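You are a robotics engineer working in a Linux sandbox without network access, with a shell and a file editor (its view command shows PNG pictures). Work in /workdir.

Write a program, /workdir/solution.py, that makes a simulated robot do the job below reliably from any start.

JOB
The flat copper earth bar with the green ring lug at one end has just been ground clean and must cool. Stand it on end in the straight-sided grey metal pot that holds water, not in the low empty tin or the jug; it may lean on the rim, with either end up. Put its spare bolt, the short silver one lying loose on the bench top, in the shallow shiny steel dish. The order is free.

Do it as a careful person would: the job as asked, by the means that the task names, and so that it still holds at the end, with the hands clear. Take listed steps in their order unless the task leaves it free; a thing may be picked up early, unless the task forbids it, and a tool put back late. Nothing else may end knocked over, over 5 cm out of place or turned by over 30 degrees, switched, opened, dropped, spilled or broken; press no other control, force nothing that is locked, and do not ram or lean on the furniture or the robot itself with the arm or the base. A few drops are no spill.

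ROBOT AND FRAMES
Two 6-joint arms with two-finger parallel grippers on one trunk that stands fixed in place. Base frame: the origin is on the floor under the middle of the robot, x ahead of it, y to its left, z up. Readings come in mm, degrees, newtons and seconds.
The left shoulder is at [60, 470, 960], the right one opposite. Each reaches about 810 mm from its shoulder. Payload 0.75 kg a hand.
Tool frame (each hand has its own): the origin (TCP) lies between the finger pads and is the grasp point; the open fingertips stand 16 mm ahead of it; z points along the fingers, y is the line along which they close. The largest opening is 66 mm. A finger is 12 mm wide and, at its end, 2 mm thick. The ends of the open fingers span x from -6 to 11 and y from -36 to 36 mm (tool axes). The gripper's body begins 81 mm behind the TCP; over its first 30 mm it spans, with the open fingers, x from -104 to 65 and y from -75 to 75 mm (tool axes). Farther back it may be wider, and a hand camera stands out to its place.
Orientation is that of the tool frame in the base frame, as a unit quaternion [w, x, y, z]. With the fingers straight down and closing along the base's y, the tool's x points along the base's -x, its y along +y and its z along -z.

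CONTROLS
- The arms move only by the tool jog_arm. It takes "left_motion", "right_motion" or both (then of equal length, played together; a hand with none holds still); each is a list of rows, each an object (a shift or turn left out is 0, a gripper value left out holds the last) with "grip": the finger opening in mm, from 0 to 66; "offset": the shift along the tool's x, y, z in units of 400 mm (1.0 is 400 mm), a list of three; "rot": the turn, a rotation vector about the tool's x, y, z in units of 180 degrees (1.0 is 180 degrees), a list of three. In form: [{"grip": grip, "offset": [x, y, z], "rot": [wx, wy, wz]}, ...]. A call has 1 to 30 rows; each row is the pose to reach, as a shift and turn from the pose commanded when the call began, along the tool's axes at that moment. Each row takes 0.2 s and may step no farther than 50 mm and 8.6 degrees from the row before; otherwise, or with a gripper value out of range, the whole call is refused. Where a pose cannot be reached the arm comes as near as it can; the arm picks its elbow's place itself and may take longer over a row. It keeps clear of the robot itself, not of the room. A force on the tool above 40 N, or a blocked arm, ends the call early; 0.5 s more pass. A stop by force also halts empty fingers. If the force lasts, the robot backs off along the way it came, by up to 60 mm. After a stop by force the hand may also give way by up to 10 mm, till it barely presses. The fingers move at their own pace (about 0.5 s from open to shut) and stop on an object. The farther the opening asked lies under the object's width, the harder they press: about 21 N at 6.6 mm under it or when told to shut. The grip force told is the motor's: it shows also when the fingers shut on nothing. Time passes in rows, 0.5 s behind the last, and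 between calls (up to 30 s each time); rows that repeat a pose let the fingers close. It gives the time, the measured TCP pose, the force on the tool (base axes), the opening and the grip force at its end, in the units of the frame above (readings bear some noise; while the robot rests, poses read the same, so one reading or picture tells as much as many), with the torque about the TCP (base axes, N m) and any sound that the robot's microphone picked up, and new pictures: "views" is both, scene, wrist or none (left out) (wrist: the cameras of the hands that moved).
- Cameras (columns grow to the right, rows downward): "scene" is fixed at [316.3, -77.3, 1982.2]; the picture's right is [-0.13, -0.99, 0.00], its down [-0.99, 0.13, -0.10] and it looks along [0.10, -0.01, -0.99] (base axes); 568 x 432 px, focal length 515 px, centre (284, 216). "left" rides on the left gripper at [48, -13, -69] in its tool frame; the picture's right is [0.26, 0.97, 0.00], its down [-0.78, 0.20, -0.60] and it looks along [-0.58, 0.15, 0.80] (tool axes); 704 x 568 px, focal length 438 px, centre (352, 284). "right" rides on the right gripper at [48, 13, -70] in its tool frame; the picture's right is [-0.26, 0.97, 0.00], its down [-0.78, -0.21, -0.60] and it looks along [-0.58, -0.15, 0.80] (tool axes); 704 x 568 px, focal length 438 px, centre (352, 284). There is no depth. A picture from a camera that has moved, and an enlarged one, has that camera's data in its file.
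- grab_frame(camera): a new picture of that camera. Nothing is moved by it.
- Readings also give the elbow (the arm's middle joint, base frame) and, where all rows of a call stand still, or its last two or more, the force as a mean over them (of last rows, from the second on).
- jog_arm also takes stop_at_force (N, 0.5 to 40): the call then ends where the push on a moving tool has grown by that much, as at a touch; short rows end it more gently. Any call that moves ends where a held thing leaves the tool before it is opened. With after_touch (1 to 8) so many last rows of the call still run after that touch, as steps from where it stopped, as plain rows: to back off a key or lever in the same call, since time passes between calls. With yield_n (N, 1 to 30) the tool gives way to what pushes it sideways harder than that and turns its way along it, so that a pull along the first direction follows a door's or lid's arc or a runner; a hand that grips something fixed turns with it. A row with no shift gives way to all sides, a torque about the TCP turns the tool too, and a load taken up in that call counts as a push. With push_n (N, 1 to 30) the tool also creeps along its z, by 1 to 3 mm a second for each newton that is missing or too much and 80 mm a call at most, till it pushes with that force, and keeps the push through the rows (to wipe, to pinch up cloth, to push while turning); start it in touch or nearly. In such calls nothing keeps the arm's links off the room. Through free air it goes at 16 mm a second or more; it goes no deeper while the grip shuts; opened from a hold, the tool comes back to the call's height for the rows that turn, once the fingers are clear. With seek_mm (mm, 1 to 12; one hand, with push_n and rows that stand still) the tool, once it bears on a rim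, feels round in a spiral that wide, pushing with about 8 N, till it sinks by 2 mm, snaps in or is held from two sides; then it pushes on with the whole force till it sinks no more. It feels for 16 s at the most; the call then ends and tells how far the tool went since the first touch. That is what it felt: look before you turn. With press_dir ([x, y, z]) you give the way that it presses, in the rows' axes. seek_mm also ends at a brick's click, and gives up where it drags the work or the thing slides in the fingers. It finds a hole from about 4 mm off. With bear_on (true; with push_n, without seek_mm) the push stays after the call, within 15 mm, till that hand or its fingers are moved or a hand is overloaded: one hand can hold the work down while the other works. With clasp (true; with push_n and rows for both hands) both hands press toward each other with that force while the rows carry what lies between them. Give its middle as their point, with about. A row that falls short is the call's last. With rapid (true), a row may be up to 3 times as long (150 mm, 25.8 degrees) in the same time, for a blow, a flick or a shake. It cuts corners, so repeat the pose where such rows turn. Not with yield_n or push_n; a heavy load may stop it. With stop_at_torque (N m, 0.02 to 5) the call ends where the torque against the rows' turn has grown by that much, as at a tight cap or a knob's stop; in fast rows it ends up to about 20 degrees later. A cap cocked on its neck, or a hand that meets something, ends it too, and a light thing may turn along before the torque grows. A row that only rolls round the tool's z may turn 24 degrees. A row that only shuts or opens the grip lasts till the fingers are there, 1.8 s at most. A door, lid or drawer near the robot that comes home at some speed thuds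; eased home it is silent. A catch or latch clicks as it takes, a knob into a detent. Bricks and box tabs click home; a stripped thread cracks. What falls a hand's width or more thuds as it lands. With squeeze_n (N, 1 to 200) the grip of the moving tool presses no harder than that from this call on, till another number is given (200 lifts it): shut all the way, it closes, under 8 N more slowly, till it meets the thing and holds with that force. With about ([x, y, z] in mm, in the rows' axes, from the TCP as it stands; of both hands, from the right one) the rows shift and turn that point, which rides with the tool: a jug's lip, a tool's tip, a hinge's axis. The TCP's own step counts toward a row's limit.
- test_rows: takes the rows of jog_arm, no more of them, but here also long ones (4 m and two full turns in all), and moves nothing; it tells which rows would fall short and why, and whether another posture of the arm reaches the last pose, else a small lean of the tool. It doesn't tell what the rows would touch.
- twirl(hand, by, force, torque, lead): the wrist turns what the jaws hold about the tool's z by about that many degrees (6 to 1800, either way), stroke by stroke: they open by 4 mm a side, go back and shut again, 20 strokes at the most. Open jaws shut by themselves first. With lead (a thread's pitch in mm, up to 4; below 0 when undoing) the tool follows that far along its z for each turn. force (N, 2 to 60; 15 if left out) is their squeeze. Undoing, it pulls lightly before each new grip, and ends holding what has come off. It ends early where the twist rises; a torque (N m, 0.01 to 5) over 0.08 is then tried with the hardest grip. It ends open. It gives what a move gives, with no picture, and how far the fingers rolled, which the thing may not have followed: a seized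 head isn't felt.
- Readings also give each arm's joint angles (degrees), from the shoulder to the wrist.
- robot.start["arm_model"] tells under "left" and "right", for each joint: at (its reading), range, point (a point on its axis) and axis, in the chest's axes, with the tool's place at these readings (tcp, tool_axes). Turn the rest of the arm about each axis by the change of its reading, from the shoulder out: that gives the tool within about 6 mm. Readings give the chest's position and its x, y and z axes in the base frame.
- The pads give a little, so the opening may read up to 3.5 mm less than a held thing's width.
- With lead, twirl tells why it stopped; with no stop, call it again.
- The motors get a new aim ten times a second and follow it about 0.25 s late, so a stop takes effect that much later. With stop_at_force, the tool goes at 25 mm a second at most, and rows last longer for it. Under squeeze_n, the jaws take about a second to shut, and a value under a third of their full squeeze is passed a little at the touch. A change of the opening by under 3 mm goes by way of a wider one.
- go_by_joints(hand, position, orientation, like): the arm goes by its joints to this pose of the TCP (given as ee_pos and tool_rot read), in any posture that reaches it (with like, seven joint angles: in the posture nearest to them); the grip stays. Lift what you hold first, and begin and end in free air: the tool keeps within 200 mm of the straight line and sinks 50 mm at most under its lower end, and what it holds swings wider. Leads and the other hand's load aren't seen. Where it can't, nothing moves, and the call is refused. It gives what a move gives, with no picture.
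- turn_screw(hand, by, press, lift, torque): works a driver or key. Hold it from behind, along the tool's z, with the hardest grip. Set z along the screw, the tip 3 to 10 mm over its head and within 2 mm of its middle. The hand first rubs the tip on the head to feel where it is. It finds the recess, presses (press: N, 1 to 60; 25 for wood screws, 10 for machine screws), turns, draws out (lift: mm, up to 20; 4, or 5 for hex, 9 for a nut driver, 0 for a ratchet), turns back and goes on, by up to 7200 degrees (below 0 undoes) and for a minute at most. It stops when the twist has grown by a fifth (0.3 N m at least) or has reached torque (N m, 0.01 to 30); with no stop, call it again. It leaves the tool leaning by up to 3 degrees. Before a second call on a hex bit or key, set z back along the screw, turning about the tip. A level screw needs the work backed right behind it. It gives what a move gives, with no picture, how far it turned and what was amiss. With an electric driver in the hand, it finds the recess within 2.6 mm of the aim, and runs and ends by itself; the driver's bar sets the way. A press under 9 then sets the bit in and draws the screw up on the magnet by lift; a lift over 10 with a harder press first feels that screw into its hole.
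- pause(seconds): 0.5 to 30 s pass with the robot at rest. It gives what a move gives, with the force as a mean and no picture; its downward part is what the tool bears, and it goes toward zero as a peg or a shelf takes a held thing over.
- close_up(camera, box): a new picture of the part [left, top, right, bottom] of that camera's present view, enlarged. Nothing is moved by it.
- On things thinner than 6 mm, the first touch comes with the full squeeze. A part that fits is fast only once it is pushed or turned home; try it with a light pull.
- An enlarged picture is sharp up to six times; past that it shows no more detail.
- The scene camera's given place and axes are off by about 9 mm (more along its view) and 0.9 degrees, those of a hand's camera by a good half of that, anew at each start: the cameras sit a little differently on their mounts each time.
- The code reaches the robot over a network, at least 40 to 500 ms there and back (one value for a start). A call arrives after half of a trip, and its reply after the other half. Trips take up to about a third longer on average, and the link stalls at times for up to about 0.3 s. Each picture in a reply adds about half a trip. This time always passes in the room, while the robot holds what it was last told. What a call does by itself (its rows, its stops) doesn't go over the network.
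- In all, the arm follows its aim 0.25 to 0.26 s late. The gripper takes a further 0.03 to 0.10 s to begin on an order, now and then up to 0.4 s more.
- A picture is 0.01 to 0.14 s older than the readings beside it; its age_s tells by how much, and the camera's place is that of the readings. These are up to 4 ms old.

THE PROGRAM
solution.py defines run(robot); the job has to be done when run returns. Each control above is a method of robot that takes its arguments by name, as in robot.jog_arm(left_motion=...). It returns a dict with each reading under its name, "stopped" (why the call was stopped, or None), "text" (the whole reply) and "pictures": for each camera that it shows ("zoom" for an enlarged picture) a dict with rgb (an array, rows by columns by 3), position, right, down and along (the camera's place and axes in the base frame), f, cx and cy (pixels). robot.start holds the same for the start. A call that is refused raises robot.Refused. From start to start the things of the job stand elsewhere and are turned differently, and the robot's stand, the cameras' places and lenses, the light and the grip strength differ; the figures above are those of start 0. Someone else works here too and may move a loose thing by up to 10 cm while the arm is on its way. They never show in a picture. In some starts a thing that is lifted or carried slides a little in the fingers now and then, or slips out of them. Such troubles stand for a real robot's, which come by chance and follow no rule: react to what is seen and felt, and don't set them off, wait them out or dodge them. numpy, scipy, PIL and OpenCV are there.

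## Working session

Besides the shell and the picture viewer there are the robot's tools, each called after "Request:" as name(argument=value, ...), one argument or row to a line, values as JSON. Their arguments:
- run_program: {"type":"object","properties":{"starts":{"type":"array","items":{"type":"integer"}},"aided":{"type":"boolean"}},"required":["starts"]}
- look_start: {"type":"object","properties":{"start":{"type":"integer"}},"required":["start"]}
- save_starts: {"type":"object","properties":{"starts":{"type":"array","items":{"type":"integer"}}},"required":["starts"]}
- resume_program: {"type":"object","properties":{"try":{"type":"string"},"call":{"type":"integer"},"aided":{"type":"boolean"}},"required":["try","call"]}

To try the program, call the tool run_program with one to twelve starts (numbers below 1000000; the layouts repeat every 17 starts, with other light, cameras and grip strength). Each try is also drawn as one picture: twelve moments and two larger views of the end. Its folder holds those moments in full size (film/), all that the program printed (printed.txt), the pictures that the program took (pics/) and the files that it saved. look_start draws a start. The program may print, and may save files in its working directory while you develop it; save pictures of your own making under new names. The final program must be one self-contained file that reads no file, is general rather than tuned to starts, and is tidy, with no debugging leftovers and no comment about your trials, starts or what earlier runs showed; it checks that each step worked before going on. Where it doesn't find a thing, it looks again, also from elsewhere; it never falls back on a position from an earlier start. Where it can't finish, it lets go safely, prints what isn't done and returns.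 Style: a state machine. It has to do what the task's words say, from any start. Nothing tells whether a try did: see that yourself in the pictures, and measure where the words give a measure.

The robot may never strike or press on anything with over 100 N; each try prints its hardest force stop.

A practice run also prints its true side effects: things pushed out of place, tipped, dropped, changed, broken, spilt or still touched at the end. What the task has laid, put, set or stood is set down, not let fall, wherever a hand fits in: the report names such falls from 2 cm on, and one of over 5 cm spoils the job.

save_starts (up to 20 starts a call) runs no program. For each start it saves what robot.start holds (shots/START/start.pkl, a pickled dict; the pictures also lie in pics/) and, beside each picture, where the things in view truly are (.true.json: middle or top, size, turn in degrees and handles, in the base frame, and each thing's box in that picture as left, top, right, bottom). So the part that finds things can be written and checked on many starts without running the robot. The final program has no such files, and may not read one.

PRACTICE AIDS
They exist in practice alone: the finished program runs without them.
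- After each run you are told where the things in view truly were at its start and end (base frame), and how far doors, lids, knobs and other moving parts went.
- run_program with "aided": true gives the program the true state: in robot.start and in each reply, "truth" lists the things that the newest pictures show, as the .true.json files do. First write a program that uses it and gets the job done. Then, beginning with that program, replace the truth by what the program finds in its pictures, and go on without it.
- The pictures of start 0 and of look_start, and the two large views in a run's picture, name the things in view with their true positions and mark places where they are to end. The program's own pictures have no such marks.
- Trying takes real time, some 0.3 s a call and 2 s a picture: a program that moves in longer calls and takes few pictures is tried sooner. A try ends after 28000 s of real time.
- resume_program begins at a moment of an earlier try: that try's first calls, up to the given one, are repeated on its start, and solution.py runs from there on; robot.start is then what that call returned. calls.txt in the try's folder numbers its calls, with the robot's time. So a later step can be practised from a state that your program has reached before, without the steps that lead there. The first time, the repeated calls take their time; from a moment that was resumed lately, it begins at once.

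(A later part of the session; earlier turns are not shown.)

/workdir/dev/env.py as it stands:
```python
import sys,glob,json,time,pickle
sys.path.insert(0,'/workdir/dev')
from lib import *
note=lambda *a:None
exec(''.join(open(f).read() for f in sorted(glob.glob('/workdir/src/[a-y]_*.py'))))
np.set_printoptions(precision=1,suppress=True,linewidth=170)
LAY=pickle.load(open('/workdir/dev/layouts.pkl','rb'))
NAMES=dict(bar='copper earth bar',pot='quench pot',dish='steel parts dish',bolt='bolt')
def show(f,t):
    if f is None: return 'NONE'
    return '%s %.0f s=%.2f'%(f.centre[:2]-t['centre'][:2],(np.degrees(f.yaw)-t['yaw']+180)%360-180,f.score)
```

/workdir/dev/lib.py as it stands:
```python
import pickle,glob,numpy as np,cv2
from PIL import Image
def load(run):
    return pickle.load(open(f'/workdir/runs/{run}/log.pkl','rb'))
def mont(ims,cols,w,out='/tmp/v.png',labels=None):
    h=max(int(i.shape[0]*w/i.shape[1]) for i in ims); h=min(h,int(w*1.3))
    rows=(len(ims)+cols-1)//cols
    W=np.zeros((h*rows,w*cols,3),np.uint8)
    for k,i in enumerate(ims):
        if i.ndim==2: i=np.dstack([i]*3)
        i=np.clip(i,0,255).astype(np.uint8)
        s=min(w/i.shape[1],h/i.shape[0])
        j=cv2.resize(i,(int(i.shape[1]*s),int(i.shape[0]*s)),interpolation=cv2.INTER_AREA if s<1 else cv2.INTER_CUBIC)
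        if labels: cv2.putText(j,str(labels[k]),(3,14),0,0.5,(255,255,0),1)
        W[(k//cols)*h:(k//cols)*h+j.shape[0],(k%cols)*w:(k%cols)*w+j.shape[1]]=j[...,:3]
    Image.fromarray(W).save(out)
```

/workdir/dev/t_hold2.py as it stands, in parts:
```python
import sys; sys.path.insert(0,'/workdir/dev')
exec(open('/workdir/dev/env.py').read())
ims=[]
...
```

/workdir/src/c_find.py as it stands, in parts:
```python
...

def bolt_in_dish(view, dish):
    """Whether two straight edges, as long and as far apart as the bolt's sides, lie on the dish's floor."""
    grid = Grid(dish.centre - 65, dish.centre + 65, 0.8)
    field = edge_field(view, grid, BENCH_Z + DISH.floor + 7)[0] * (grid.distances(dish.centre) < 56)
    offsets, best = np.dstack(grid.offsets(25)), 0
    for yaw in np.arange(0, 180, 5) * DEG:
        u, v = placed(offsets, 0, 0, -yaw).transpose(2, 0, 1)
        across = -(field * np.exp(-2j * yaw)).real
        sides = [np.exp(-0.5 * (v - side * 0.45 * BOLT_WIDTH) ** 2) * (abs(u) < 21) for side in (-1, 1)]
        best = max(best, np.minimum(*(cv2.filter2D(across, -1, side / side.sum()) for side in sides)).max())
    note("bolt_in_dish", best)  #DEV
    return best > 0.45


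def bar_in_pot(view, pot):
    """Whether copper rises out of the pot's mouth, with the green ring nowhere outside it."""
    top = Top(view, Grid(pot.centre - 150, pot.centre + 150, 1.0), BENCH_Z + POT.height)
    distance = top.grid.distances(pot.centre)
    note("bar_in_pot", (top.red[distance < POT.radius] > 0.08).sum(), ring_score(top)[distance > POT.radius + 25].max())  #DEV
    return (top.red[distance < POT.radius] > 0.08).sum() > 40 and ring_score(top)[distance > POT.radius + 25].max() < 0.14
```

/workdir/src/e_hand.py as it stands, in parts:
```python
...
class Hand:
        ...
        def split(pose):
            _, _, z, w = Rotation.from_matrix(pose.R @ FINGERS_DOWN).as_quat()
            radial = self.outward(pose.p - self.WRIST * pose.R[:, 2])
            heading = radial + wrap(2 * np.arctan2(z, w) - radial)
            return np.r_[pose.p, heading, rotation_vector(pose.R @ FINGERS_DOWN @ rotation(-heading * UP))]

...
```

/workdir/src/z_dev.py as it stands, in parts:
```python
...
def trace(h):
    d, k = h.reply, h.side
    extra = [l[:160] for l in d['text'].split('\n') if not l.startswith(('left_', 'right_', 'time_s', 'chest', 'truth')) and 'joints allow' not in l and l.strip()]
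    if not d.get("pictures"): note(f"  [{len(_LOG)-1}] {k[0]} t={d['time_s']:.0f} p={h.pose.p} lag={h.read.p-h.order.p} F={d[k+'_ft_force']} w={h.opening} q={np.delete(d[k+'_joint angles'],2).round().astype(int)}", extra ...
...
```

Request:
run_program(
  starts=[40,41,42,44,46,47,48,50],
  aided=true,
)

```text
start 40: the program ran to its end; ended at 173 s after 97 calls; force stops 0; side effects: none; picture: runs/015_start40/film.png
truly, at the start (base frame, mm): copper earth bar middle [418.0, 309.0, 862.0], turned -104.0 degrees; quench pot middle [435.0, 54.0, 910.0], turned -6.0 degrees; bolt middle [514.0, -375.0, 868.0], turned 134.0 degrees; steel parts dish middle [398.0, -220.0, 881.0], turned 119.0 degrees; tool drawer middle [483.0, 37.0, 753.0], slid to 0.0 (shut 0.0, open 320.0); sanding block middle [625.0, -125.0, 875.0], turned -32.0 degrees
truly, at the end (base frame, mm): copper earth bar middle [401.0, 71.0, 948.0], turned -29.0 degrees; quench pot middle [435.0, 54.0, 910.0], turned -6.0 degrees; bolt middle [397.0, -220.0, 882.0], turned -143.0 degrees; steel parts dish middle [398.0, -220.0, 881.0], turned 119.0 degrees; vice jaw middle [307.0, -635.0, 930.0], slid to 0.0 (shut 0.0, open 80.0); vice screw bar middle [233.0, -635.0, 906.0], turned to 0.0 degrees (shut 0.0, open 200.0)
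truly, parts that move: tool drawer slides from 0 (shut) to 320 (open) mm: 0 at the start, 0 to 0 on the way, 0 at the end; vice jaw slides from 0 (shut) to 80 (open) mm: 0 at the start, 0 to 0 on the way, 0 at the end; vice screw bar turns from 0 (shut) to 200 (open) degrees: 0 at the start, 0 to 0 on the way, 0 at the end; rag drawer slides from 0 (shut) to 320 (open) mm: 0 at the start, 0 to 0 on the way, 0 at the end; grinder drawer slides from 0 (shut) to 320 (open) mm: 0 at the start, 0 to 0 on the way, 0 at the end; jack release valve turns from 0 (shut) to 180 (open) degrees: 0 at the start, 0 to 0 on the way, 0 at the end; jack pump lever turns from -8 (shut) to 40 (open) degrees: -0 at the start, -0 to -0 on the way, -0 at the end
The bolt is in the dish.
The bar is in the pot.

start 41: the program ran to its end; ended at 254 s after 146 calls; force stops 2, the hardest at 40 N; side effects: none; picture: runs/015_start41/film.png
truly, at the start (base frame, mm): copper earth bar middle [365.0, 197.0, 862.0], turned 36.0 degrees; quench pot middle [363.0, 6.0, 910.0], turned -161.0 degrees; bolt middle [509.0, -392.0, 868.0], turned -102.0 degrees; steel parts dish middle [465.0, -148.0, 881.0], turned -177.0 degrees; stone cover middle [375.0, 717.0, 975.0], turned to 0.0 degrees (shut 0.0, open 85.0); plaited rope middle [521.0, 808.0, 971.0]
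truly, at the end (base frame, mm): copper earth bar middle [364.0, 21.0, 930.0], turned -100.0 degrees; quench pot middle [363.0, 6.0, 910.0], turned -161.0 degrees; bolt middle [460.0, -148.0, 882.0], turned -140.0 degrees; steel parts dish middle [465.0, -148.0, 881.0], turned -176.0 degrees; vice jaw middle [308.0, -635.0, 930.0], slid to 0.0 (shut 0.0, open 80.0); vice screw bar middle [233.0, -635.0, 906.0], turned to 0.0 degrees (shut 0.0, open 200.0)
truly, parts that move: stone cover turns from 0 (shut) to 85 (open) degrees: 0 at the start, 0 to 0 on the way, 0 at the end; vice jaw slides from 0 (shut) to 80 (open) mm: 0 at the start, 0 to 0 on the way, 0 at the end; vice screw bar turns from 0 (shut) to 200 (open) degrees: 0 at the start, 0 to 0 on the way, 0 at the end; rag drawer slides from 0 (shut) to 320 (open) mm: 0 at the start, 0 to 0 on the way, 0 at the end
pick_bolt: the bolt is not where it was
pick_bar: the left arm was stopped: stopped in row 1 (left hand): the force on the tool passed its limit at 40 N (the readings are from after the stop); the commanded pose is now the measured one
pick_bar: the left arm was stopped: stopped in row 1 (left hand): the force on the tool passed its limit at 40 N (the readings are from after the stop); the commanded pose is now the measured one
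The bolt is in the dish.
The bar is in the pot.

start 42: the program ran to its end; ended at 238 s after 120 calls; force stops 1, the hardest at 40 N; side effects: none; picture: runs/015_start42/film.png
truly, at the start (base frame, mm): copper earth bar middle [385.0, 432.0, 862.0], turned 77.0 degrees; quench pot middle [374.0, 223.0, 910.0], turned 55.0 degrees; bolt middle [399.0, -288.0, 868.0], turned -80.0 degrees; steel parts dish middle [407.0, -32.0, 881.0], turned 59.0 degrees; vice jaw middle [308.0, -535.0, 930.0], slid to 0.0 (shut 0.0, open 80.0); vice screw bar middle [233.0, -535.0, 906.0], turned to 0.0 degrees (shut 0.0, open 200.0); tool drawer middle [483.0, 137.0, 753.0], slid to 0.0 (shut 0.0, open 320.0)
truly, at the end (base frame, mm): copper earth bar middle [376.0, 261.0, 949.0], turned -105.0 degrees; quench pot middle [374.0, 223.0, 910.0], turned 55.0 degrees; bolt middle [406.0, -37.0, 882.0], turned -131.0 degrees; steel parts dish middle [407.0, -32.0, 881.0], turned 60.0 degrees; vice jaw middle [308.0, -535.0, 930.0], slid to 0.0 (shut 0.0, open 80.0); vice screw bar middle [233.0, -535.0, 906.0], turned to 0.0 degrees (shut 0.0, open 200.0); stone cover middle [375.0, 817.0, 975.0], turned to 0.0 degrees (shut 0.0, open 85.0)
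truly, parts that move: vice jaw slides from 0 (shut) to 80 (open) mm: 0 at the start, 0 to 0 on the way, 0 at the end; vice screw bar turns from 0 (shut) to 200 (open) degrees: 0 at the start, 0 to 0 on the way, 0 at the end; tool drawer slides from 0 (shut) to 320 (open) mm: 0 at the start, 0 to 0 on the way, 0 at the end; stone cover turns from 0 (shut) to 85 (open) degrees: 0 at the start, 0 to 0 on the way, 0 at the end; rag drawer slides from 0 (shut) to 320 (open) mm: 0 at the start, 0 to 0 on the way, 0 at the end; grinder drawer slides from 0 (shut) to 320 (open) mm: 0 at the start, 0 to 0 on the way, 0 at the end
pick_bolt: the bolt is not where it was
pick_bolt: the right arm was stopped: stopped in row 1 (right hand): the force on the tool passed its limit at 40 N (the readings are from after the stop); the commanded pose is now the measured one
The bolt is in the dish.
The bar is in the pot.

start 44: the program ran to its end; ended at 165 s after 90 calls; force stops 0; side effects: none; picture: runs/015_start44/film.png
truly, at the start (base frame, mm): copper earth bar middle [501.0, 337.0, 862.0], turned -100.0 degrees; quench pot middle [347.0, 166.0, 910.0], turned 23.0 degrees; bolt middle [354.0, -245.0, 868.0], turned -9.0 degrees; steel parts dish middle [420.0, -87.0, 881.0], turned -64.0 degrees; sanding block middle [625.0, -75.0, 875.0], turned -32.0 degrees; tool drawer middle [483.0, 87.0, 753.0], slid to 0.0 (shut 0.0, open 320.0)
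truly, at the end (base frame, mm): copper earth bar middle [308.0, 161.0, 949.0], turned 14.0 degrees; quench pot middle [347.0, 166.0, 910.0], turned 23.0 degrees; bolt middle [418.0, -88.0, 882.0], turned -132.0 degrees; steel parts dish middle [420.0, -87.0, 881.0], turned -64.0 degrees; vice jaw middle [308.0, -585.0, 930.0], slid to 0.0 (shut 0.0, open 80.0); vice screw bar middle [233.0, -585.0, 906.0], turned to 0.0 degrees (shut 0.0, open 200.0)
truly, parts that move: tool drawer slides from 0 (shut) to 320 (open) mm: 0 at the start, 0 to 0 on the way, 0 at the end; vice jaw slides from 0 (shut) to 80 (open) mm: 0 at the start, 0 to 0 on the way, 0 at the end; vice screw bar turns from 0 (shut) to 200 (open) degrees: 0 at the start, 0 to 0 on the way, 0 at the end; rag drawer slides from 0 (shut) to 320 (open) mm: 0 at the start, 0 to 0 on the way, 0 at the end; jack release valve turns from 0 (shut) to 180 (open) degrees: 0 at the start, 0 to 0 on the way, 0 at the end; grinder drawer slides from 0 (shut) to 320 (open) mm: 0 at the start, 0 to 0 on the way, 0 at the end; jack pump lever turns from -8 (shut) to 40 (open) degrees: -0 at the start, -0 to -0 on the way, -0 at the end
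The bolt is in the dish.
The bar is in the pot.

start 46: the program ran to its end; ended at 174 s after 86 calls; force stops 0; side effects: none; picture: runs/015_start46/film.png
truly, at the start (base frame, mm): copper earth bar middle [406.0, 261.0, 862.0], turned 31.0 degrees; quench pot middle [513.0, 94.0, 910.0], turned 83.0 degrees; bolt middle [437.0, -371.0, 868.0], turned -73.0 degrees; steel parts dish middle [416.0, -124.0, 881.0], turned -34.0 degrees; tool drawer middle [483.0, 87.0, 753.0], slid to 0.0 (shut 0.0, open 320.0); sanding block middle [625.0, -75.0, 875.0], turned -32.0 degrees
truly, at the end (base frame, mm): copper earth bar middle [504.0, 106.0, 930.0], turned -64.0 degrees; quench pot middle [513.0, 94.0, 910.0], turned 83.0 degrees; bolt middle [418.0, -123.0, 882.0], turned -137.0 degrees; steel parts dish middle [416.0, -124.0, 881.0], turned -34.0 degrees; vice jaw middle [308.0, -585.0, 930.0], slid to 0.0 (shut 0.0, open 80.0); vice screw bar middle [233.0, -585.0, 906.0], turned to 0.0 degrees (shut 0.0, open 200.0)
truly, parts that move: tool drawer slides from 0 (shut) to 320 (open) mm: 0 at the start, 0 to 0 on the way, 0 at the end; vice jaw slides from 0 (shut) to 80 (open) mm: 0 at the start, 0 to 0 on the way, 0 at the end; rag drawer slides from 0 (shut) to 320 (open) mm: 0 at the start, 0 to 0 on the way, 0 at the end; vice screw bar turns from 0 (shut) to 200 (open) degrees: 0 at the start, 0 to 0 on the way, 0 at the end
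The bolt is in the dish.
The bar is in the pot.

start 47: the program ran to its end; ended at 219 s after 117 calls; force stops 0; side effects: none; picture: runs/015_start47/film.png
truly, at the start (base frame, mm): copper earth bar middle [523.0, 325.0, 862.0], turned 148.0 degrees; quench pot middle [460.0, 76.0, 910.0], turned 3.0 degrees; bolt middle [443.0, -212.0, 868.0], turned 0.0 degrees; steel parts dish middle [428.0, -82.0, 881.0], turned 79.0 degrees
truly, at the end (base frame, mm): copper earth bar middle [428.0, 98.0, 949.0], turned -23.0 degrees; quench pot middle [460.0, 76.0, 910.0], turned 3.0 degrees; bolt middle [426.0, -85.0, 882.0], turned -132.0 degrees; steel parts dish middle [427.0, -81.0, 881.0], turned 79.0 degrees; vice jaw middle [358.0, -585.0, 930.0], slid to 0.0 (shut 0.0, open 80.0); vice screw bar middle [283.0, -585.0, 906.0], turned to 0.0 degrees (shut 0.0, open 200.0)
truly, parts that move: vice jaw slides from 0 (shut) to 80 (open) mm: 0 at the start, 0 to 0 on the way, 0 at the end; vice screw bar turns from 0 (shut) to 200 (open) degrees: 0 at the start, 0 to 0 on the way, 0 at the end; rag drawer slides from 0 (shut) to 320 (open) mm: 0 at the start, 0 to 0 on the way, 0 at the end; tool drawer slides from 0 (shut) to 320 (open) mm: 0 at the start, 0 to 0 on the way, 0 at the end; grinder drawer slides from 0 (shut) to 320 (open) mm: 0 at the start, 0 to 0 on the way, 0 at the end; jack release valve turns from 0 (shut) to 180 (open) degrees: 0 at the start, 0 to 0 on the way, 0 at the end
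pick_bar: the left arm was stopped: stopped in row 10 (left hand): the held thing left the tool; the commanded pose is now the measured one
back_off: the bar has slipped out of the fingers
The bolt is in the dish.
The bar is in the pot.

start 48: the program ran to its end; ended at 203 s after 88 calls; force stops 0; side effects: none; picture: runs/015_start48/film.png
truly, at the start (base frame, mm): copper earth bar middle [473.0, 393.0, 862.0], turned 37.0 degrees; quench pot middle [440.0, 106.0, 910.0], turned 129.0 degrees; bolt middle [399.0, -272.0, 868.0], turned -154.0 degrees; steel parts dish middle [395.0, -80.0, 881.0], turned 4.0 degrees; sanding block middle [625.0, -75.0, 875.0], turned -32.0 degrees
truly, at the end (base frame, mm): copper earth bar middle [433.0, 143.0, 948.0], turned -86.0 degrees; quench pot middle [440.0, 106.0, 910.0], turned 128.0 degrees; bolt middle [396.0, -82.0, 882.0], turned -133.0 degrees; steel parts dish middle [394.0, -80.0, 881.0], turned 4.0 degrees; vice jaw middle [308.0, -585.0, 930.0], slid to 0.0 (shut 0.0, open 80.0); vice screw bar middle [233.0, -585.0, 906.0], turned to 0.0 degrees (shut 0.0, open 200.0)
truly, parts that move: vice jaw slides from 0 (shut) to 80 (open) mm: 0 at the start, 0 to 0 on the way, 0 at the end; vice screw bar turns from 0 (shut) to 200 (open) degrees: 0 at the start, 0 to 0 on the way, 0 at the end; rag drawer slides from 0 (shut) to 320 (open) mm: 0 at the start, 0 to 0 on the way, 0 at the end; tool drawer slides from 0 (shut) to 320 (open) mm: 0 at the start, 0 to 0 on the way, 0 at the end; grinder drawer slides from 0 (shut) to 320 (open) mm: 0 at the start, 0 to 0 on the way, 0 at the end; jack release valve turns from 0 (shut) to 180 (open) degrees: 0 at the start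, 0 to 0 on the way, 0 at the end; jack pump lever turns from -8 (shut) to 40 (open) degrees: -0 at the start, -0 to -0 on the way, -0 at the end; stone cover turns from 0 (shut) to 85 (open) degrees: 0 at the start, 0 to 0 on the way, 0 at the end
The bolt is in the dish.
The bar is in the pot.

start 50: the program ran to its end; ended at 213 s after 123 calls; force stops 0; side effects: none; picture: runs/015_start50/film.png
truly, at the start (base frame, mm): copper earth bar middle [429.0, 309.0, 862.0], turned 129.0 degrees; quench pot middle [401.0, 34.0, 910.0], turned -176.0 degrees; bolt middle [601.0, -399.0, 868.0], turned -92.0 degrees; steel parts dish middle [511.0, -162.0, 881.0], turned 177.0 degrees
truly, at the end (base frame, mm): copper earth bar middle [394.0, 72.0, 948.0], turned -87.0 degrees; quench pot middle [401.0, 34.0, 910.0], turned -176.0 degrees; bolt middle [502.0, -162.0, 882.0], turned -143.0 degrees; steel parts dish middle [511.0, -162.0, 881.0], turned 177.0 degrees; vice jaw middle [358.0, -635.0, 930.0], slid to 0.0 (shut 0.0, open 80.0); vice screw bar middle [283.0, -635.0, 906.0], turned to 0.0 degrees (shut 0.0, open 200.0)
truly, parts that move: vice jaw slides from 0 (shut) to 80 (open) mm: 0 at the start, 0 to 0 on the way, 0 at the end; vice screw bar turns from 0 (shut) to 200 (open) degrees: 0 at the start, 0 to 0 on the way, 0 at the end; rag drawer slides from 0 (shut) to 320 (open) mm: 0 at the start, 0 to 0 on the way, 0 at the end; tool drawer slides from 0 (shut) to 320 (open) mm: 0 at the start, 0 to 0 on the way, 0 at the end; grinder drawer slides from 0 (shut) to 320 (open) mm: 0 at the start, 0 to 0 on the way, 0 at the end
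pick_bolt: the bolt is not where it was
pick_bar: the bar has slipped out of the fingers
The bolt is in the dish.
The bar is in the pot.
```

```bash
cd /workdir; python3 dev/sum.py 015 | grep -v "^back_off" | sed -E 's/SETBACK (.{30}).*/SETBACK \1/; s/bolt_in_dish/BD/g; s/bar_in_pot/BP/g' | cut -c1-330
```

```text
#### 015_start40
survey: dish=0.75 bolt=0.96 pot=0.74 bar=0.84 
pick_bolt: grasp [0. 10.] 124.24 49.66 bolt=0.96 a0.9 a0.91 a0.88 miss [0.7 0.5 -1.1] touch -0.11 
place_bolt: place [0. 10.] dish=0.73 dish=0.61 touch 0.16 BD 0.79 
survey: dish=0.75 BD 0.85 pot=0.74 bar=0.84 
pick_bar: grasp [0. 10.] 130.51 149.35 bar=0.84 a0.86 a0.86 a0.83 miss [0.8 -0.3 -0.2] touch 1.19 
turn_bar: <117 1000> h7/30/10 
place_bar: <117 1000> h7/31/10 place [-160. 20.] <111 1001> h7/30/10 pot=0.78 <102 943> h7/30/11 pot=0.74 <97 902> h7/31/11 pot=0.62 touch -3.74 miss [7.3 -3.3 -3.7] <94 864> <103 864> BP 234 0.0 
survey: <103 864> dish=0.75 BD 0.85 pot=0.69 BP 249 0.0 cpu 63.89
#### 015_start41
survey: dish=0.58 bolt=0.9 pot=0.68 bar=0.85 
pick_bolt: grasp [0. 10.] 135.32 95.63 bolt=0.84 a0.02 SETBACK the bolt is not where it was 
survey: dish=0.58 BD 0.22 bolt=0.91 pot=0.68 bar=0.84 
pick_bolt: grasp [0. 10.] 129.72 160.62 bolt=0.91 a0.87 a0.85 a0.81 miss [0.3 -1.1 0.2] touch 2.82 
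place_bolt: place [0. 10.] dish=0.57 dish=0.49 touch 1.74 BD 0.89 
survey: dish=0.6 BD 0.78 pot=0.67 bar=0.85 
pick_bar: grasp [0. 10.] 129.38 34.95 bar=0.84 a0.85 a0.76 a0.77 miss [-1.7 -2. -0.7] touch 2.92 [89]!['stops so far: 1, the hardest at 40 N', 'stopped in row 1 (left hand): the force on the tool passed its limit SETBACK the left arm was stopped: stop
survey: [91]!['stops so far: 1, the hardest at 40 N'] dish=0.6 BD 0.78 pot=0.67 BP 0 0.01 bar=0.84 
pick_bar: grasp [0. 10.] 129.47 36.63 [96]!['stops so far: 1, the hardest at 40 N'] bar=0.84 [99]!['stops so far: 1, the hardest at 40 N'] a0.85 [102]!['stops so far: 1, the hardest at 40 N'] a0.77 [105]!['stops so far: 1, the hardest at 40 N'] a0.85 miss [2.5 1. 0.2] [108]!['stops so far: 1, the hardest at 40 N'] [109]!['stops 
survey: [115]!['stops so far: 2, the hardest at 40 N'] dish=0.6 BD 0.78 pot=0.68 BP 0 0.01 bar=0.84 
pick_bar: grasp [0. 10.] 128.84 38.46 [120]!['stops so far: 2, the hardest at 40 N'] bar=0.83 [123]!['stops so far: 2, the hardest at 40 N'] a0.84 [126]!['stops so far: 2, the hardest at 40 N'] a0.77 [129]!['stops so far: 2, the hardest at 40 N'] a0.77 miss [-1. -1.9 -0.5] [132]!['stops so far: 2, the hardest at 40 N'] [133]!['s
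turn_bar: [142]!['stops so far: 2, the hardest at 40 N'] <105 993> h18/35/8 
place_bar: <105 993> h18/35/9 place [150. 16.] [147]!['stops so far: 2, the hardest at 40 N'] <106 991> h18/35/8 pot=0.74 [150]!['stops so far: 2, the hardest at 40 N'] <99 937> h20/32/8 pot=0.74 [153]!['stops so far: 2, the hardest at 40 N'] <96 892> h21/33/8 pot=0.76 [156]!['stops so far: 2, the hardest at 40 N'] [157]!['stops
survey: [170]!['stops so far: 2, the hardest at 40 N'] <131 864> dish=0.6 BD 0.78 pot=0.56 BP 582 0.01 cpu 81.77
#### 015_start42
survey: dish=0.65 bolt=0.92 pot=0.73 bar=0.89 
pick_bolt: grasp [0. 10.] 122.33 108.97 bolt=0.9 a0.01 SETBACK the bolt is not where it was 
survey: dish=0.65 BD 0.0 bolt=0.91 pot=0.73 bar=0.88 
pick_bolt: grasp [0. 10.] 118.71 146.78 bolt=0.91 a0.93 a0.85 a0.85 miss [-0.1 -0.6 -0.3] touch 3.32 [37]!['stops so far: 1, the hardest at 40 N', 'stopped in row 1 (right hand): the force on the tool passed its limi SETBACK the right arm was stopped: sto
survey: [39]!['stops so far: 1, the hardest at 40 N'] dish=0.65 BD 0.0 bolt=0.91 pot=0.73 bar=0.88 
pick_bolt: grasp [0. 10.] 117.0 147.69 [45]!['stops so far: 1, the hardest at 40 N'] bolt=0.91 [48]!['stops so far: 1, the hardest at 40 N'] a0.86 [51]!['stops so far: 1, the hardest at 40 N'] a0.86 [54]!['stops so far: 1, the hardest at 40 N'] a0.84 miss [0. -1.4 -0.4] [57]!['stops so far: 1, the hardest at 40 N'] [58]!['stops 
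place_bolt: place [0. 10.] [64]!['stops so far: 1, the hardest at 40 N'] dish=0.6 [67]!['stops so far: 1, the hardest at 40 N'] dish=0.47 [70]!['stops so far: 1, the hardest at 40 N'] [71]!['stops so far: 1, the hardest at 40 N'] [72]!['stops so far: 1, the hardest at 40 N'] [73]!['stops so far: 1, the hardest at 40 N'] [74]!['s
survey: [86]!['stops so far: 1, the hardest at 40 N'] dish=0.65 BD 0.79 pot=0.73 bar=0.89 
pick_bar: grasp [0. 10.] 125.65 29.21 [91]!['stops so far: 1, the hardest at 40 N'] bar=0.84 [94]!['stops so far: 1, the hardest at 40 N'] a0.85 [97]!['stops so far: 1, the hardest at 40 N'] a0.87 [100]!['stops so far: 1, the hardest at 40 N'] a0.84 miss [-0.8 -0.9 0.5] [103]!['stops so far: 1, the hardest at 40 N'] [104]!['stop
turn_bar: [114]!['stops so far: 1, the hardest at 40 N'] <117 999> h9/27/9 
place_bar: <117 999> h10/26/9 place [130. 16.] [119]!['stops so far: 1, the hardest at 40 N'] <106 999> h10/26/9 pot=0.75 [122]!['stops so far: 1, the hardest at 40 N'] <100 946> h10/27/9 pot=0.73 [125]!['stops so far: 1, the hardest at 40 N'] <95 897> h10/27/9 pot=0.73 [128]!['stops so far: 1, the hardest at 40 N'] [129]!['stop
survey: [140]!['stops so far: 1, the hardest at 40 N'] <99 863> dish=0.65 BD 0.79 pot=0.62 BP 476 0.0 cpu 74.02
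#### 015_start44
survey: dish=0.7 bolt=0.96 pot=0.79 bar=0.85 
pick_bolt: grasp [0. 10.] 81.76 47.27 bolt=0.94 a0.79 a0.86 a0.87 miss [-2.6 1.5 -1.1] touch 2.27 
place_bolt: place [0. 10.] dish=0.61 dish=0.51 touch 3.38 BD 0.67 
survey: dish=0.7 BD 0.71 pot=0.79 bar=0.86 
pick_bar: grasp [0. 10.] 132.17 111.19 bar=0.81 a0.86 a0.84 a0.84 miss [0.1 1.2 -0.4] touch 1.94 
turn_bar: <106 992> h17/30/9 
place_bar: <106 992> h17/31/9 place [-130. 16.] <106 993> h17/30/10 pot=0.82 <101 947> h17/31/10 pot=0.8 <95 896> h18/31/10 pot=0.75 touch -1.41 miss [7.3 -0.2 -1.4] <94 864> <101 864> BP 250 0.02 
survey: <101 864> dish=0.7 BD 0.7 pot=0.69 BP 443 0.0 cpu 51.82
#### 015_start46
survey: dish=0.64 bolt=0.96 pot=0.78 bar=0.83 
pick_bolt: grasp [0. 10.] 138.19 103.32 bolt=0.97 a0.76 a0.89 a0.88 miss [-0.3 -0.2 0.1] touch 3.47 
place_bolt: place [0. 10.] dish=0.55 dish=0.44 touch 9.65 BD 0.81 
survey: dish=0.64 BD 0.75 pot=0.78 bar=0.83 
pick_bar: grasp [0. 10.] 116.59 80.66 bar=0.85 a0.84 a0.83 a0.84 miss [-0.5 -1.8 0.3] touch 2.85 
turn_bar: <113 998> h10/33/10 
place_bar: <113 998> h10/32/10 place [160. 24.] <111 982> h14/30/9 pot=0.76 <104 935> h14/31/10 pot=0.77 <96 889> h16/31/9 pot=0.75 touch 3.52 miss [2.9 -7.5 3.5] <96 864> <131 864> BP 473 0.0 
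survey: <131 864> dish=0.64 BD 0.76 pot=0.62 BP 704 0.0 cpu 66.91
#### 015_start47
survey: dish=0.69 bolt=0.96 pot=0.81 bar=0.88 
pick_bolt: grasp [0. 10.] 55.36 22.02 bolt=0.95 a0.81 a0.84 a0.82 miss [-0.5 0.8 1.9] touch 1.67 
place_bolt: place [0. 10.] dish=0.58 dish=0.53 touch 3.28 BD 0.7 
survey: dish=0.69 BD 0.86 pot=0.81 bar=0.88 
pick_bar: grasp [0. -20.] 32.07 124.48 bar=0.75 a0.84 a0.8 UNSURE a0.81 miss [-0. -0. 0.6] touch 3.76 [73]!['stopped in row 10 (left hand): the held thing left the tool; the commanded pose is now the measured one'] SETBACK the left arm was stopped: stop
survey: dish=0.69 BD 0.86 pot=0.81 BP 0 0.01 bar=0.88 
pick_bar: grasp [180. 0.] 47.77 124.48 bar=0.86 a0.83 a0.79 a0.8 miss [1.6 -0.2 -2. ] touch 2.33 
turn_bar: <37 1020> h-13/23/-3 <84 961> h30/24/-4 
place_bar: <84 962> h30/24/-4 place [-160. 16.] <74 982> h30/25/-4 pot=0.72 <78 938> h30/22/-4 pot=0.68 <84 895> h30/22/-4 pot=0.79 touch 0.16 miss [6.6 -3.6 0.2] <86 864> <80 864> BP 175 0.0 
survey: <80 864> dish=0.69 BD 0.86 pot=0.72 BP 197 0.01 cpu 71.78
#### 015_start48
survey: dish=0.74 bolt=0.97 pot=0.76 bar=0.87 
pick_bolt: grasp [0. 10.] 98.78 71.67 bolt=0.87 a0.74 a0.9 a0.87 miss [-0.8 -0.5 -0.8] touch 3.84 
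place_bolt: place [0. 10.] dish=0.56 dish=0.42 touch 5.73 BD 0.67 
survey: dish=0.74 BD 0.87 pot=0.76 bar=0.87 
pick_bar: grasp [0. 10.] 114.01 107.97 bar=0.87 a0.88 a0.87 a0.86 miss [0.3 0.4 -0.6] touch 2.54 
turn_bar: <114 999> h11/34/8 
place_bar: <115 999> h11/34/8 place [150. 16.] <107 991> h11/33/8 pot=0.75 <100 943> h11/33/8 pot=0.75 <96 893> h12/34/8 pot=0.77 touch 0.52 miss [2.5 -6.1 0.6] <95 864> <103 864> BP 254 0.0 
survey: <103 864> dish=0.74 BD 0.87 pot=0.68 BP 283 0.02 cpu 55.02
#### 015_start50
survey: dish=0.76 bolt=0.97 pot=0.81 bar=0.81 
pick_bolt: grasp [0. 10.] 39.33 95.7 bolt=0.96 a0.03 SETBACK the bolt is not where it was 
survey: dish=0.75 BD 0.2 bolt=0.92 pot=0.81 bar=0.81 
pick_bolt: grasp [0. 10.] 38.69 145.43 bolt=0.92 a0.86 a0.84 a0.83 miss [-0.2 1.5 -0.2] touch 2.3 
place_bolt: place [0. 10.] dish=0.62 dish=0.53 touch -0.37 BD 0.76 
survey: dish=0.75 BD 0.75 pot=0.81 bar=0.81 
pick_bar: grasp [0. 10.] 38.4 94.46 bar=0.78 a0.81 a0.74 a0.82 miss [-3.8 2.2 -1.2] touch 2.93 [90]!['stopped in row 14 (left hand): the held thing left the tool; the commanded pose is now the measured one'] SETBACK the bar has slipped out of the
survey: dish=0.75 BD 0.76 pot=0.81 BP 0 0.01 bar=0.81 
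pick_bar: grasp [0. 10.] 26.67 90.99 bar=0.78 a0.83 a0.82 a0.82 miss [0.3 0.5 0.4] touch 2.94 
turn_bar: <114 997> h10/34/9 
place_bar: <114 997> h10/34/9 place [150. 20.] <105 976> h14/30/8 pot=0.8 <103 945> h14/29/8 pot=0.8 <96 898> h16/31/8 pot=0.54 touch 1.52 miss [0.1 -7.2 1.6] <97 864> <102 864> BP 175 0.04 
survey: <102 864> dish=0.75 BD 0.76 pot=0.71 BP 226 0.01 cpu 68.13
```

```bash
cd /workdir; sed -i "s/if not l.startswith(('left_', 'right_', 'time_s', 'chest', 'truth'))/if not l.startswith(('left_', 'right_', 'time_s', 'chest', 'truth', 'stops so'))/" src/z_dev.py; f(){ sed -E "s/ +/ /g; s/ q=\[[^]]*\]//; s/\['stops so far[^]]*N'\]//" | cut -c1-130; }; grep -B9 -A1 -m1 "^touch 2.92" runs/015_start41/trace.txt | f; echo; grep -B8 -A1 -m1 "^touch 3.32" runs/015_start42/trace.txt | f; echo; grep -B3 -A8 "^touch 3.76" runs/015_start47/trace.txt | f; echo;  grep -B3 -A6 "^touch 2.93" runs/015_start50/trace.txt | f; python3 - <<'E'
exec(open('/workdir/dev/env.py').read())
for r in ('015_start47','015_start50'):
    L=load(r); prev=None
    for i,(n,o) in enumerate(L):
        if isinstance(o,dict) and 'truth' in o:
            t=[(t['centre'],t['yaw'],t['tilt']) for t in o['truth'] if t['name']=='copper earth bar']
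            if t and t!=prev and i<110: print(r,i,t); prev=t
        if isinstance(o,dict) and o.get('stopped'): print(i,o['text'][-420:].replace('\n',' | ')[:0], [l for l in o['text'].split('\n') if 'sound' in l or 'heard' in l])
E
```

```text
mount (array([ 3.6, -3.2, 7.2]), np.float32(0.8633071))
look [-7.2 6.7 3.2] [ 0.1 0. -0.9] (205, 149) pose [325.1 181.4 882.6]
again [0.7 0.3 0. ] 0.23 0.77
miss [-1.7 -2. -0.7]
 [84] l t=126 p=[325.2 181.6 880.3] lag=[ 1.1 -0.1 3. ] F=[0.2, -1.3, 6.9] w=36.0 
 [85] l t=127 p=[325.3 181.7 880.2] lag=[1.2 0. 4.9] F=[2.1, -3.9, 13.6] w=36.0 
 [86] l t=129 p=[325.4 181.7 880.2] lag=[1.3 0. 6.9] F=[-0.6, -0.5, 14.7] w=36.0 
 [87] l t=130 p=[325.7 181.3 880.2] lag=[ 1.6 -0.4 8.9] F=[0.8, -5.5, 22.1] w=37.2 
 [88] l t=130 p=[325.7 181.3 880.2] lag=[ 1.6 -0.4 6.9] F=[-0.7, -2.0, 18.0] w=37.3 
touch 2.92
 [89] l t=131 p=[325.2 181.9 880.4] lag=[0. 0. 0.] F=[0.0, 1.8, 0.0] w=23.8 ['stops so far: 1, the hardest at 40 N', 'stopped in r

look [ 17.1 -23.3 2.6] [-0.9 1.9 -1.9] (227, 207) pose [ 408.2 -348.2 883. ]
again [-0.2 1.1 0. ] 0.03 0.85
miss [-0.1 -0.6 -0.3]
 [32] r t=60 p=[ 407.5 -348.5 880.8] lag=[ 1.1 -0.8 2.9] F=[-0.1, 1.0, 5.5] w=28.0 
 [33] r t=62 p=[ 407.8 -348.6 880.6] lag=[ 1.4 -0.9 4.7] F=[3.7, 0.3, 14.3] w=28.5 
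 [34] r t=63 p=[ 408. -348.6 880.5] lag=[ 1.6 -0.9 6.6] F=[5.7, 0.1, 18.2] w=28.8 
 [35] r t=64 p=[ 408.1 -348.5 880.6] lag=[ 1.7 -0.8 8.7] F=[4.5, 0.9, 20.6] w=28.9 
 [36] r t=65 p=[ 408. -348.6 880.6] lag=[ 1.6 -0.9 6.7] F=[2.5, 0.0, 18.7] w=28.8 
touch 3.32
 [37] r t=66 p=[ 406.6 -348.9 880.6] lag=[0. 0. 0.] F=[-3.7, -1.9, -1.4] w=18.1 ['stops so far: 1, the hardest at 40 N', 'stopped 

 [68] l t=111 p=[567. 313.9 879. ] lag=[ 1.9 -1.7 8.6] F=[4.9, -1.6, 13.7] w=36.0 
 [69] l t=112 p=[567.1 313.9 879. ] lag=[ 2. -1.7 10.6] F=[2.3, 0.3, 16.3] w=36.0 
 [70] l t=113 p=[567. 313.9 879. ] lag=[ 1.9 -1.7 8.6] F=[-0.4, 0.7, 12.5] w=36.0 
touch 3.76
 [71] l t=114 p=[567. 313.8 879.2] lag=[ 1.9 -1.8 8.8] F=[-6.7, 2.5, 6.9] w=17.7 
 [72] l t=115 p=[567. 313.7 879.2] lag=[ 1.9 -1.9 8.8] F=[-6.7, 2.6, 7.7] w=17.7 
 [73] l t=118 p=[563.1 313.5 933.6] lag=[0. 0. 0.] F=[2.3, -0.7, 3.5] w=9.4 ['stopped in row 10 (left hand): the held thing left t
SETBACK the left arm was stopped: stopped in row 10 (left hand): the held thing left the tool; the commanded pose is now the measu
== back_off
 [74] l t=121 p=[ 440.9 351.1 1125.7] lag=[ 1.9 -1. -14.3] F=[1.1, -0.9, -7.4] w=0.0 
SETBACK the bar has slipped out of the fingers
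== back_off

 [85] l t=123 p=[464.5 294. 880.4] lag=[-1.1 -2. 6. ] F=[2.2, -1.5, 10.8] w=35.6 
 [86] l t=124 p=[464.7 294. 880.2] lag=[-0.9 -2. 7.8] F=[3.1, -2.4, 14.9] w=35.3 
 [87] l t=125 p=[464.6 294. 880.3] lag=[-1. -2. 5.9] F=[1.8, -1.9, 12.5] w=35.3 
touch 2.93
 [88] l t=126 p=[465.3 294.1 880.5] lag=[-0.3 -1.9 6.1] F=[-1.2, 0.1, 7.1] w=17.2 
 [89] l t=127 p=[465.2 293.9 880.5] lag=[-0.4 -2.1 6.1] F=[-1.5, 0.3, 9.3] w=17.6 
 [90] l t=130 p=[464.9 293.3 970.5] lag=[0. 0. 0.] F=[5.2, -3.1, 5.6] w=0.0 ['stopped in row 14 (left hand): the held thing left t
SETBACK the bar has slipped out of the fingers
== back_off
 [91] l t=132 p=[ 463.5 294.1 1038.7] lag=[ -1.4 0.8 -11.3] F=[-8.8, 4.8, -6.5] w=0.0 
015_start47 0 [([523.0, 325.0, 862.0], 148.0, 0)]
015_start47 71 [([522.0, 324.0, 862.0], 147.0, 0)]
015_start47 73 [([521.0, 324.0, 862.0], 149.0, 0)]
73  []
015_start47 97 [([521.0, 323.0, 862.0], 149.0, 0)]
015_start47 99 [([519.0, 315.0, 956.0], 150.0, 70)]
015_start47 100 [([468.0, 332.0, 1047.0], 151.0, 70)]
015_start47 101 [([468.0, 332.0, 1049.0], 151.0, 70)]
015_start47 102 [([542.0, 325.0, 1073.0], 4.0, 39)]
015_start47 103 [([544.0, 324.0, 1073.0], 3.0, 37)]
015_start47 104 [([543.0, 324.0, 1073.0], 2.0, 37)]
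015_start47 106 [([497.0, 320.0, 1047.0], -12.0, 85)]
015_start47 107 [([497.0, 320.0, 1047.0], -12.0, 84)]
015_start50 0 [([429.0, 309.0, 862.0], 129.0, 0)]
015_start50 88 [([428.0, 308.0, 862.0], 129.0, 0)]
015_start50 90 [([428.0, 304.0, 862.0], 129.0, 0)]
90  []
```

```bash
cd /workdir; python3 - <<'E'
exec(open('/workdir/dev/env.py').read())
for r,k in (('015_start50',88),('015_start47',71)):
    L=load(r); print(r, sum(1 for n,o in L[1:k+1] if n!='view'))
E
cat > solution.py <<'E'
import numpy as np
from scipy.spatial.transform import Rotation as Ro
def run(robot):
    def show(tag, r):
        t=[t for t in r.get('truth', []) if t['name'] in ('copper earth bar')]
        print(tag, r['left_ee_pos'], r['left_grip_width'], r['left_finger_force'], [(t['centre'], t['tilt'], t['foot_top_z']) for t in t], (r['stopped'] or '')[:50])
    w,x,y,z=robot.start['left_tool_rot']; R=Ro.from_quat([x,y,z,w]).as_matrix()
    def go(d,n=2,**k): return robot.jog_arm(left_motion=[{'offset':(R.T@np.array(d,float)*(i+1)/n/400).tolist()} for i in range(n)], views='wrist',**k)
    show('soft', robot.jog_arm(left_motion=[{'grip': 0}]*3, views='wrist', squeeze_n=5))
    for k in range(7): show('up', go([0,0,25],3))
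E
```

```text
015_start50 75
015_start47 60
```

Request:
resume_program(
  try="015_start50",
  call=75,
  aided=true,
)

```text
start 50: the program ran to its end; ended at 136 s after 8 calls; force stops 0; side effects: none; picture: runs/016_start50/film.png
truly, at the start (base frame, mm): copper earth bar middle [429.0, 309.0, 862.0], turned 129.0 degrees; quench pot middle [401.0, 34.0, 910.0], turned -176.0 degrees; bolt middle [601.0, -399.0, 868.0], turned -92.0 degrees; steel parts dish middle [511.0, -162.0, 881.0], turned 177.0 degrees
truly, at the end (base frame, mm): copper earth bar middle [428.0, 307.0, 862.0], turned 129.0 degrees; quench pot middle [401.0, 34.0, 910.0], turned -176.0 degrees; bolt middle [503.0, -158.0, 882.0], turned -142.0 degrees; steel parts dish middle [511.0, -162.0, 881.0], turned 177.0 degrees; centre punch middle [685.0, 300.0, 866.0], turned -32.0 degrees; vice jaw middle [358.0, -635.0, 930.0], slid to 0.0 (shut 0.0, open 80.0); vice screw bar middle [283.0, -635.0, 906.0], turned to 0.0 degrees (shut 0.0, open 200.0); long rusty bolt middle [705.0, 168.0, 870.0], turned 18.0 degrees; flat steel bar middle [735.0, 365.0, 863.0], turned -18.0 degrees; angle iron offcut middle [755.0, 225.0, 872.0], turned 7.0 degrees; wheel dresser middle [701.0, 50.0, 869.0], turned -29.0 degrees; tool drawer middle [533.0, 37.0, 753.0], slid to 0.0 (shut 0.0, open 320.0); stone cover middle [425.0, 717.0, 975.0], turned to 0.0 degrees (shut 0.0, open 85.0)
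truly, parts that move: vice jaw slides from 0 (shut) to 80 (open) mm: 0 at the start, 0 to 0 on the way, 0 at the end; vice screw bar turns from 0 (shut) to 200 (open) degrees: 0 at the start, 0 to 0 on the way, 0 at the end; rag drawer slides from 0 (shut) to 320 (open) mm: 0 at the start, 0 to 0 on the way, 0 at the end; tool drawer slides from 0 (shut) to 320 (open) mm: 0 at the start, 0 to 0 on the way, 0 at the end; grinder drawer slides from 0 (shut) to 320 (open) mm: 0 at the start, 0 to 0 on the way, 0 at the end; stone cover turns from 0 (shut) to 85 (open) degrees: 0 at the start, 0 to 0 on the way, 0 at the end
soft [455.0, 272.9, 877.3] 17.7 6.9 [([429.0, 309.0, 862.0], 0, [860.0, 864.0])] 
up [450.5, 275.5, 885.1] 17.7 7.1 [([425.0, 312.0, 867.0], 4, [860.0, 874.0])] 
up [450.7, 275.6, 905.4] 17.8 7.4 [([425.0, 312.0, 880.0], 12, [860.0, 900.0])] 
up [452.7, 274.4, 930.8] 0.2 12.5 [([428.0, 307.0, 862.0], 0, [860.0, 864.0])] stopped in row 3 (left hand): the held thing left 
up [452.7, 274.7, 947.6] 0.2 12.9 [([428.0, 307.0, 862.0], 0, [860.0, 864.0])] 
up [454.1, 274.0, 970.3] 0.2 12.8 [([428.0, 307.0, 862.0], 0, [860.0, 864.0])] 
up [455.9, 273.2, 994.2] 0.2 12.6 [([428.0, 307.0, 862.0], 0, [860.0, 864.0])] 
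up [457.1, 272.2, 1023.5] 0.2 13.4 [([428.0, 307.0, 862.0], 0, [860.0, 864.0])]
```

```bash
cd /workdir; sed -i 's/squeeze_n=5/squeeze_n=200/' solution.py
```

```text
(no output)
```

Request:
resume_program(
  try="015_start50",
  call=75,
  aided=true,
)

```text
start 50: the program ran to its end; ended at 134 s after 8 calls; force stops 0; side effects: none; picture: runs/017_start50/film.png
truly, at the start (base frame, mm): copper earth bar middle [429.0, 309.0, 862.0], turned 129.0 degrees; quench pot middle [401.0, 34.0, 910.0], turned -176.0 degrees; bolt middle [601.0, -399.0, 868.0], turned -92.0 degrees; steel parts dish middle [511.0, -162.0, 881.0], turned 177.0 degrees
truly, at the end (base frame, mm): copper earth bar middle [435.0, 301.0, 862.0], turned 130.0 degrees; quench pot middle [401.0, 34.0, 910.0], turned -176.0 degrees; bolt middle [503.0, -158.0, 882.0], turned -142.0 degrees; steel parts dish middle [511.0, -162.0, 881.0], turned 177.0 degrees; centre punch middle [685.0, 300.0, 866.0], turned -32.0 degrees; vice jaw middle [358.0, -635.0, 930.0], slid to 0.0 (shut 0.0, open 80.0); vice screw bar middle [283.0, -635.0, 906.0], turned to 0.0 degrees (shut 0.0, open 200.0); long rusty bolt middle [705.0, 168.0, 870.0], turned 18.0 degrees; flat steel bar middle [735.0, 365.0, 863.0], turned -18.0 degrees; angle iron offcut middle [755.0, 225.0, 872.0], turned 7.0 degrees; tool drawer middle [533.0, 37.0, 753.0], slid to 0.0 (shut 0.0, open 320.0); wheel dresser middle [701.0, 50.0, 869.0], turned -29.0 degrees
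truly, parts that move: tool drawer slides from 0 (shut) to 320 (open) mm: 0 at the start, 0 to 0 on the way, 0 at the end; vice jaw slides from 0 (shut) to 80 (open) mm: 0 at the start, 0 to 0 on the way, 0 at the end; vice screw bar turns from 0 (shut) to 200 (open) degrees: 0 at the start, 0 to 0 on the way, 0 at the end
soft [454.9, 272.8, 877.3] 16.9 32.9 [([429.0, 309.0, 862.0], 0, [860.0, 864.0])] 
up [450.8, 275.2, 886.3] 16.9 32.5 [([425.0, 312.0, 872.0], 2, [867.0, 877.0])] 
up [450.2, 275.3, 904.8] 16.9 33.3 [([424.0, 312.0, 891.0], 3, [885.0, 897.0])] 
up [452.3, 274.3, 928.6] 16.9 33.1 [([426.0, 311.0, 915.0], 3, [909.0, 921.0])] 
up [453.5, 273.7, 956.4] 0.1 25.6 [([435.0, 301.0, 862.0], 0, [860.0, 864.0])] 
up [454.1, 273.4, 959.1] 0.1 25.9 [([435.0, 301.0, 862.0], 0, [860.0, 864.0])] stopped in row 2 (left hand): the held thing left 
up [453.9, 273.6, 977.3] 0.1 25.9 [([435.0, 301.0, 862.0], 0, [860.0, 864.0])] 
up [455.1, 273.1, 1000.4] 0.1 25.8 [([435.0, 301.0, 862.0], 0, [860.0, 864.0])]
```

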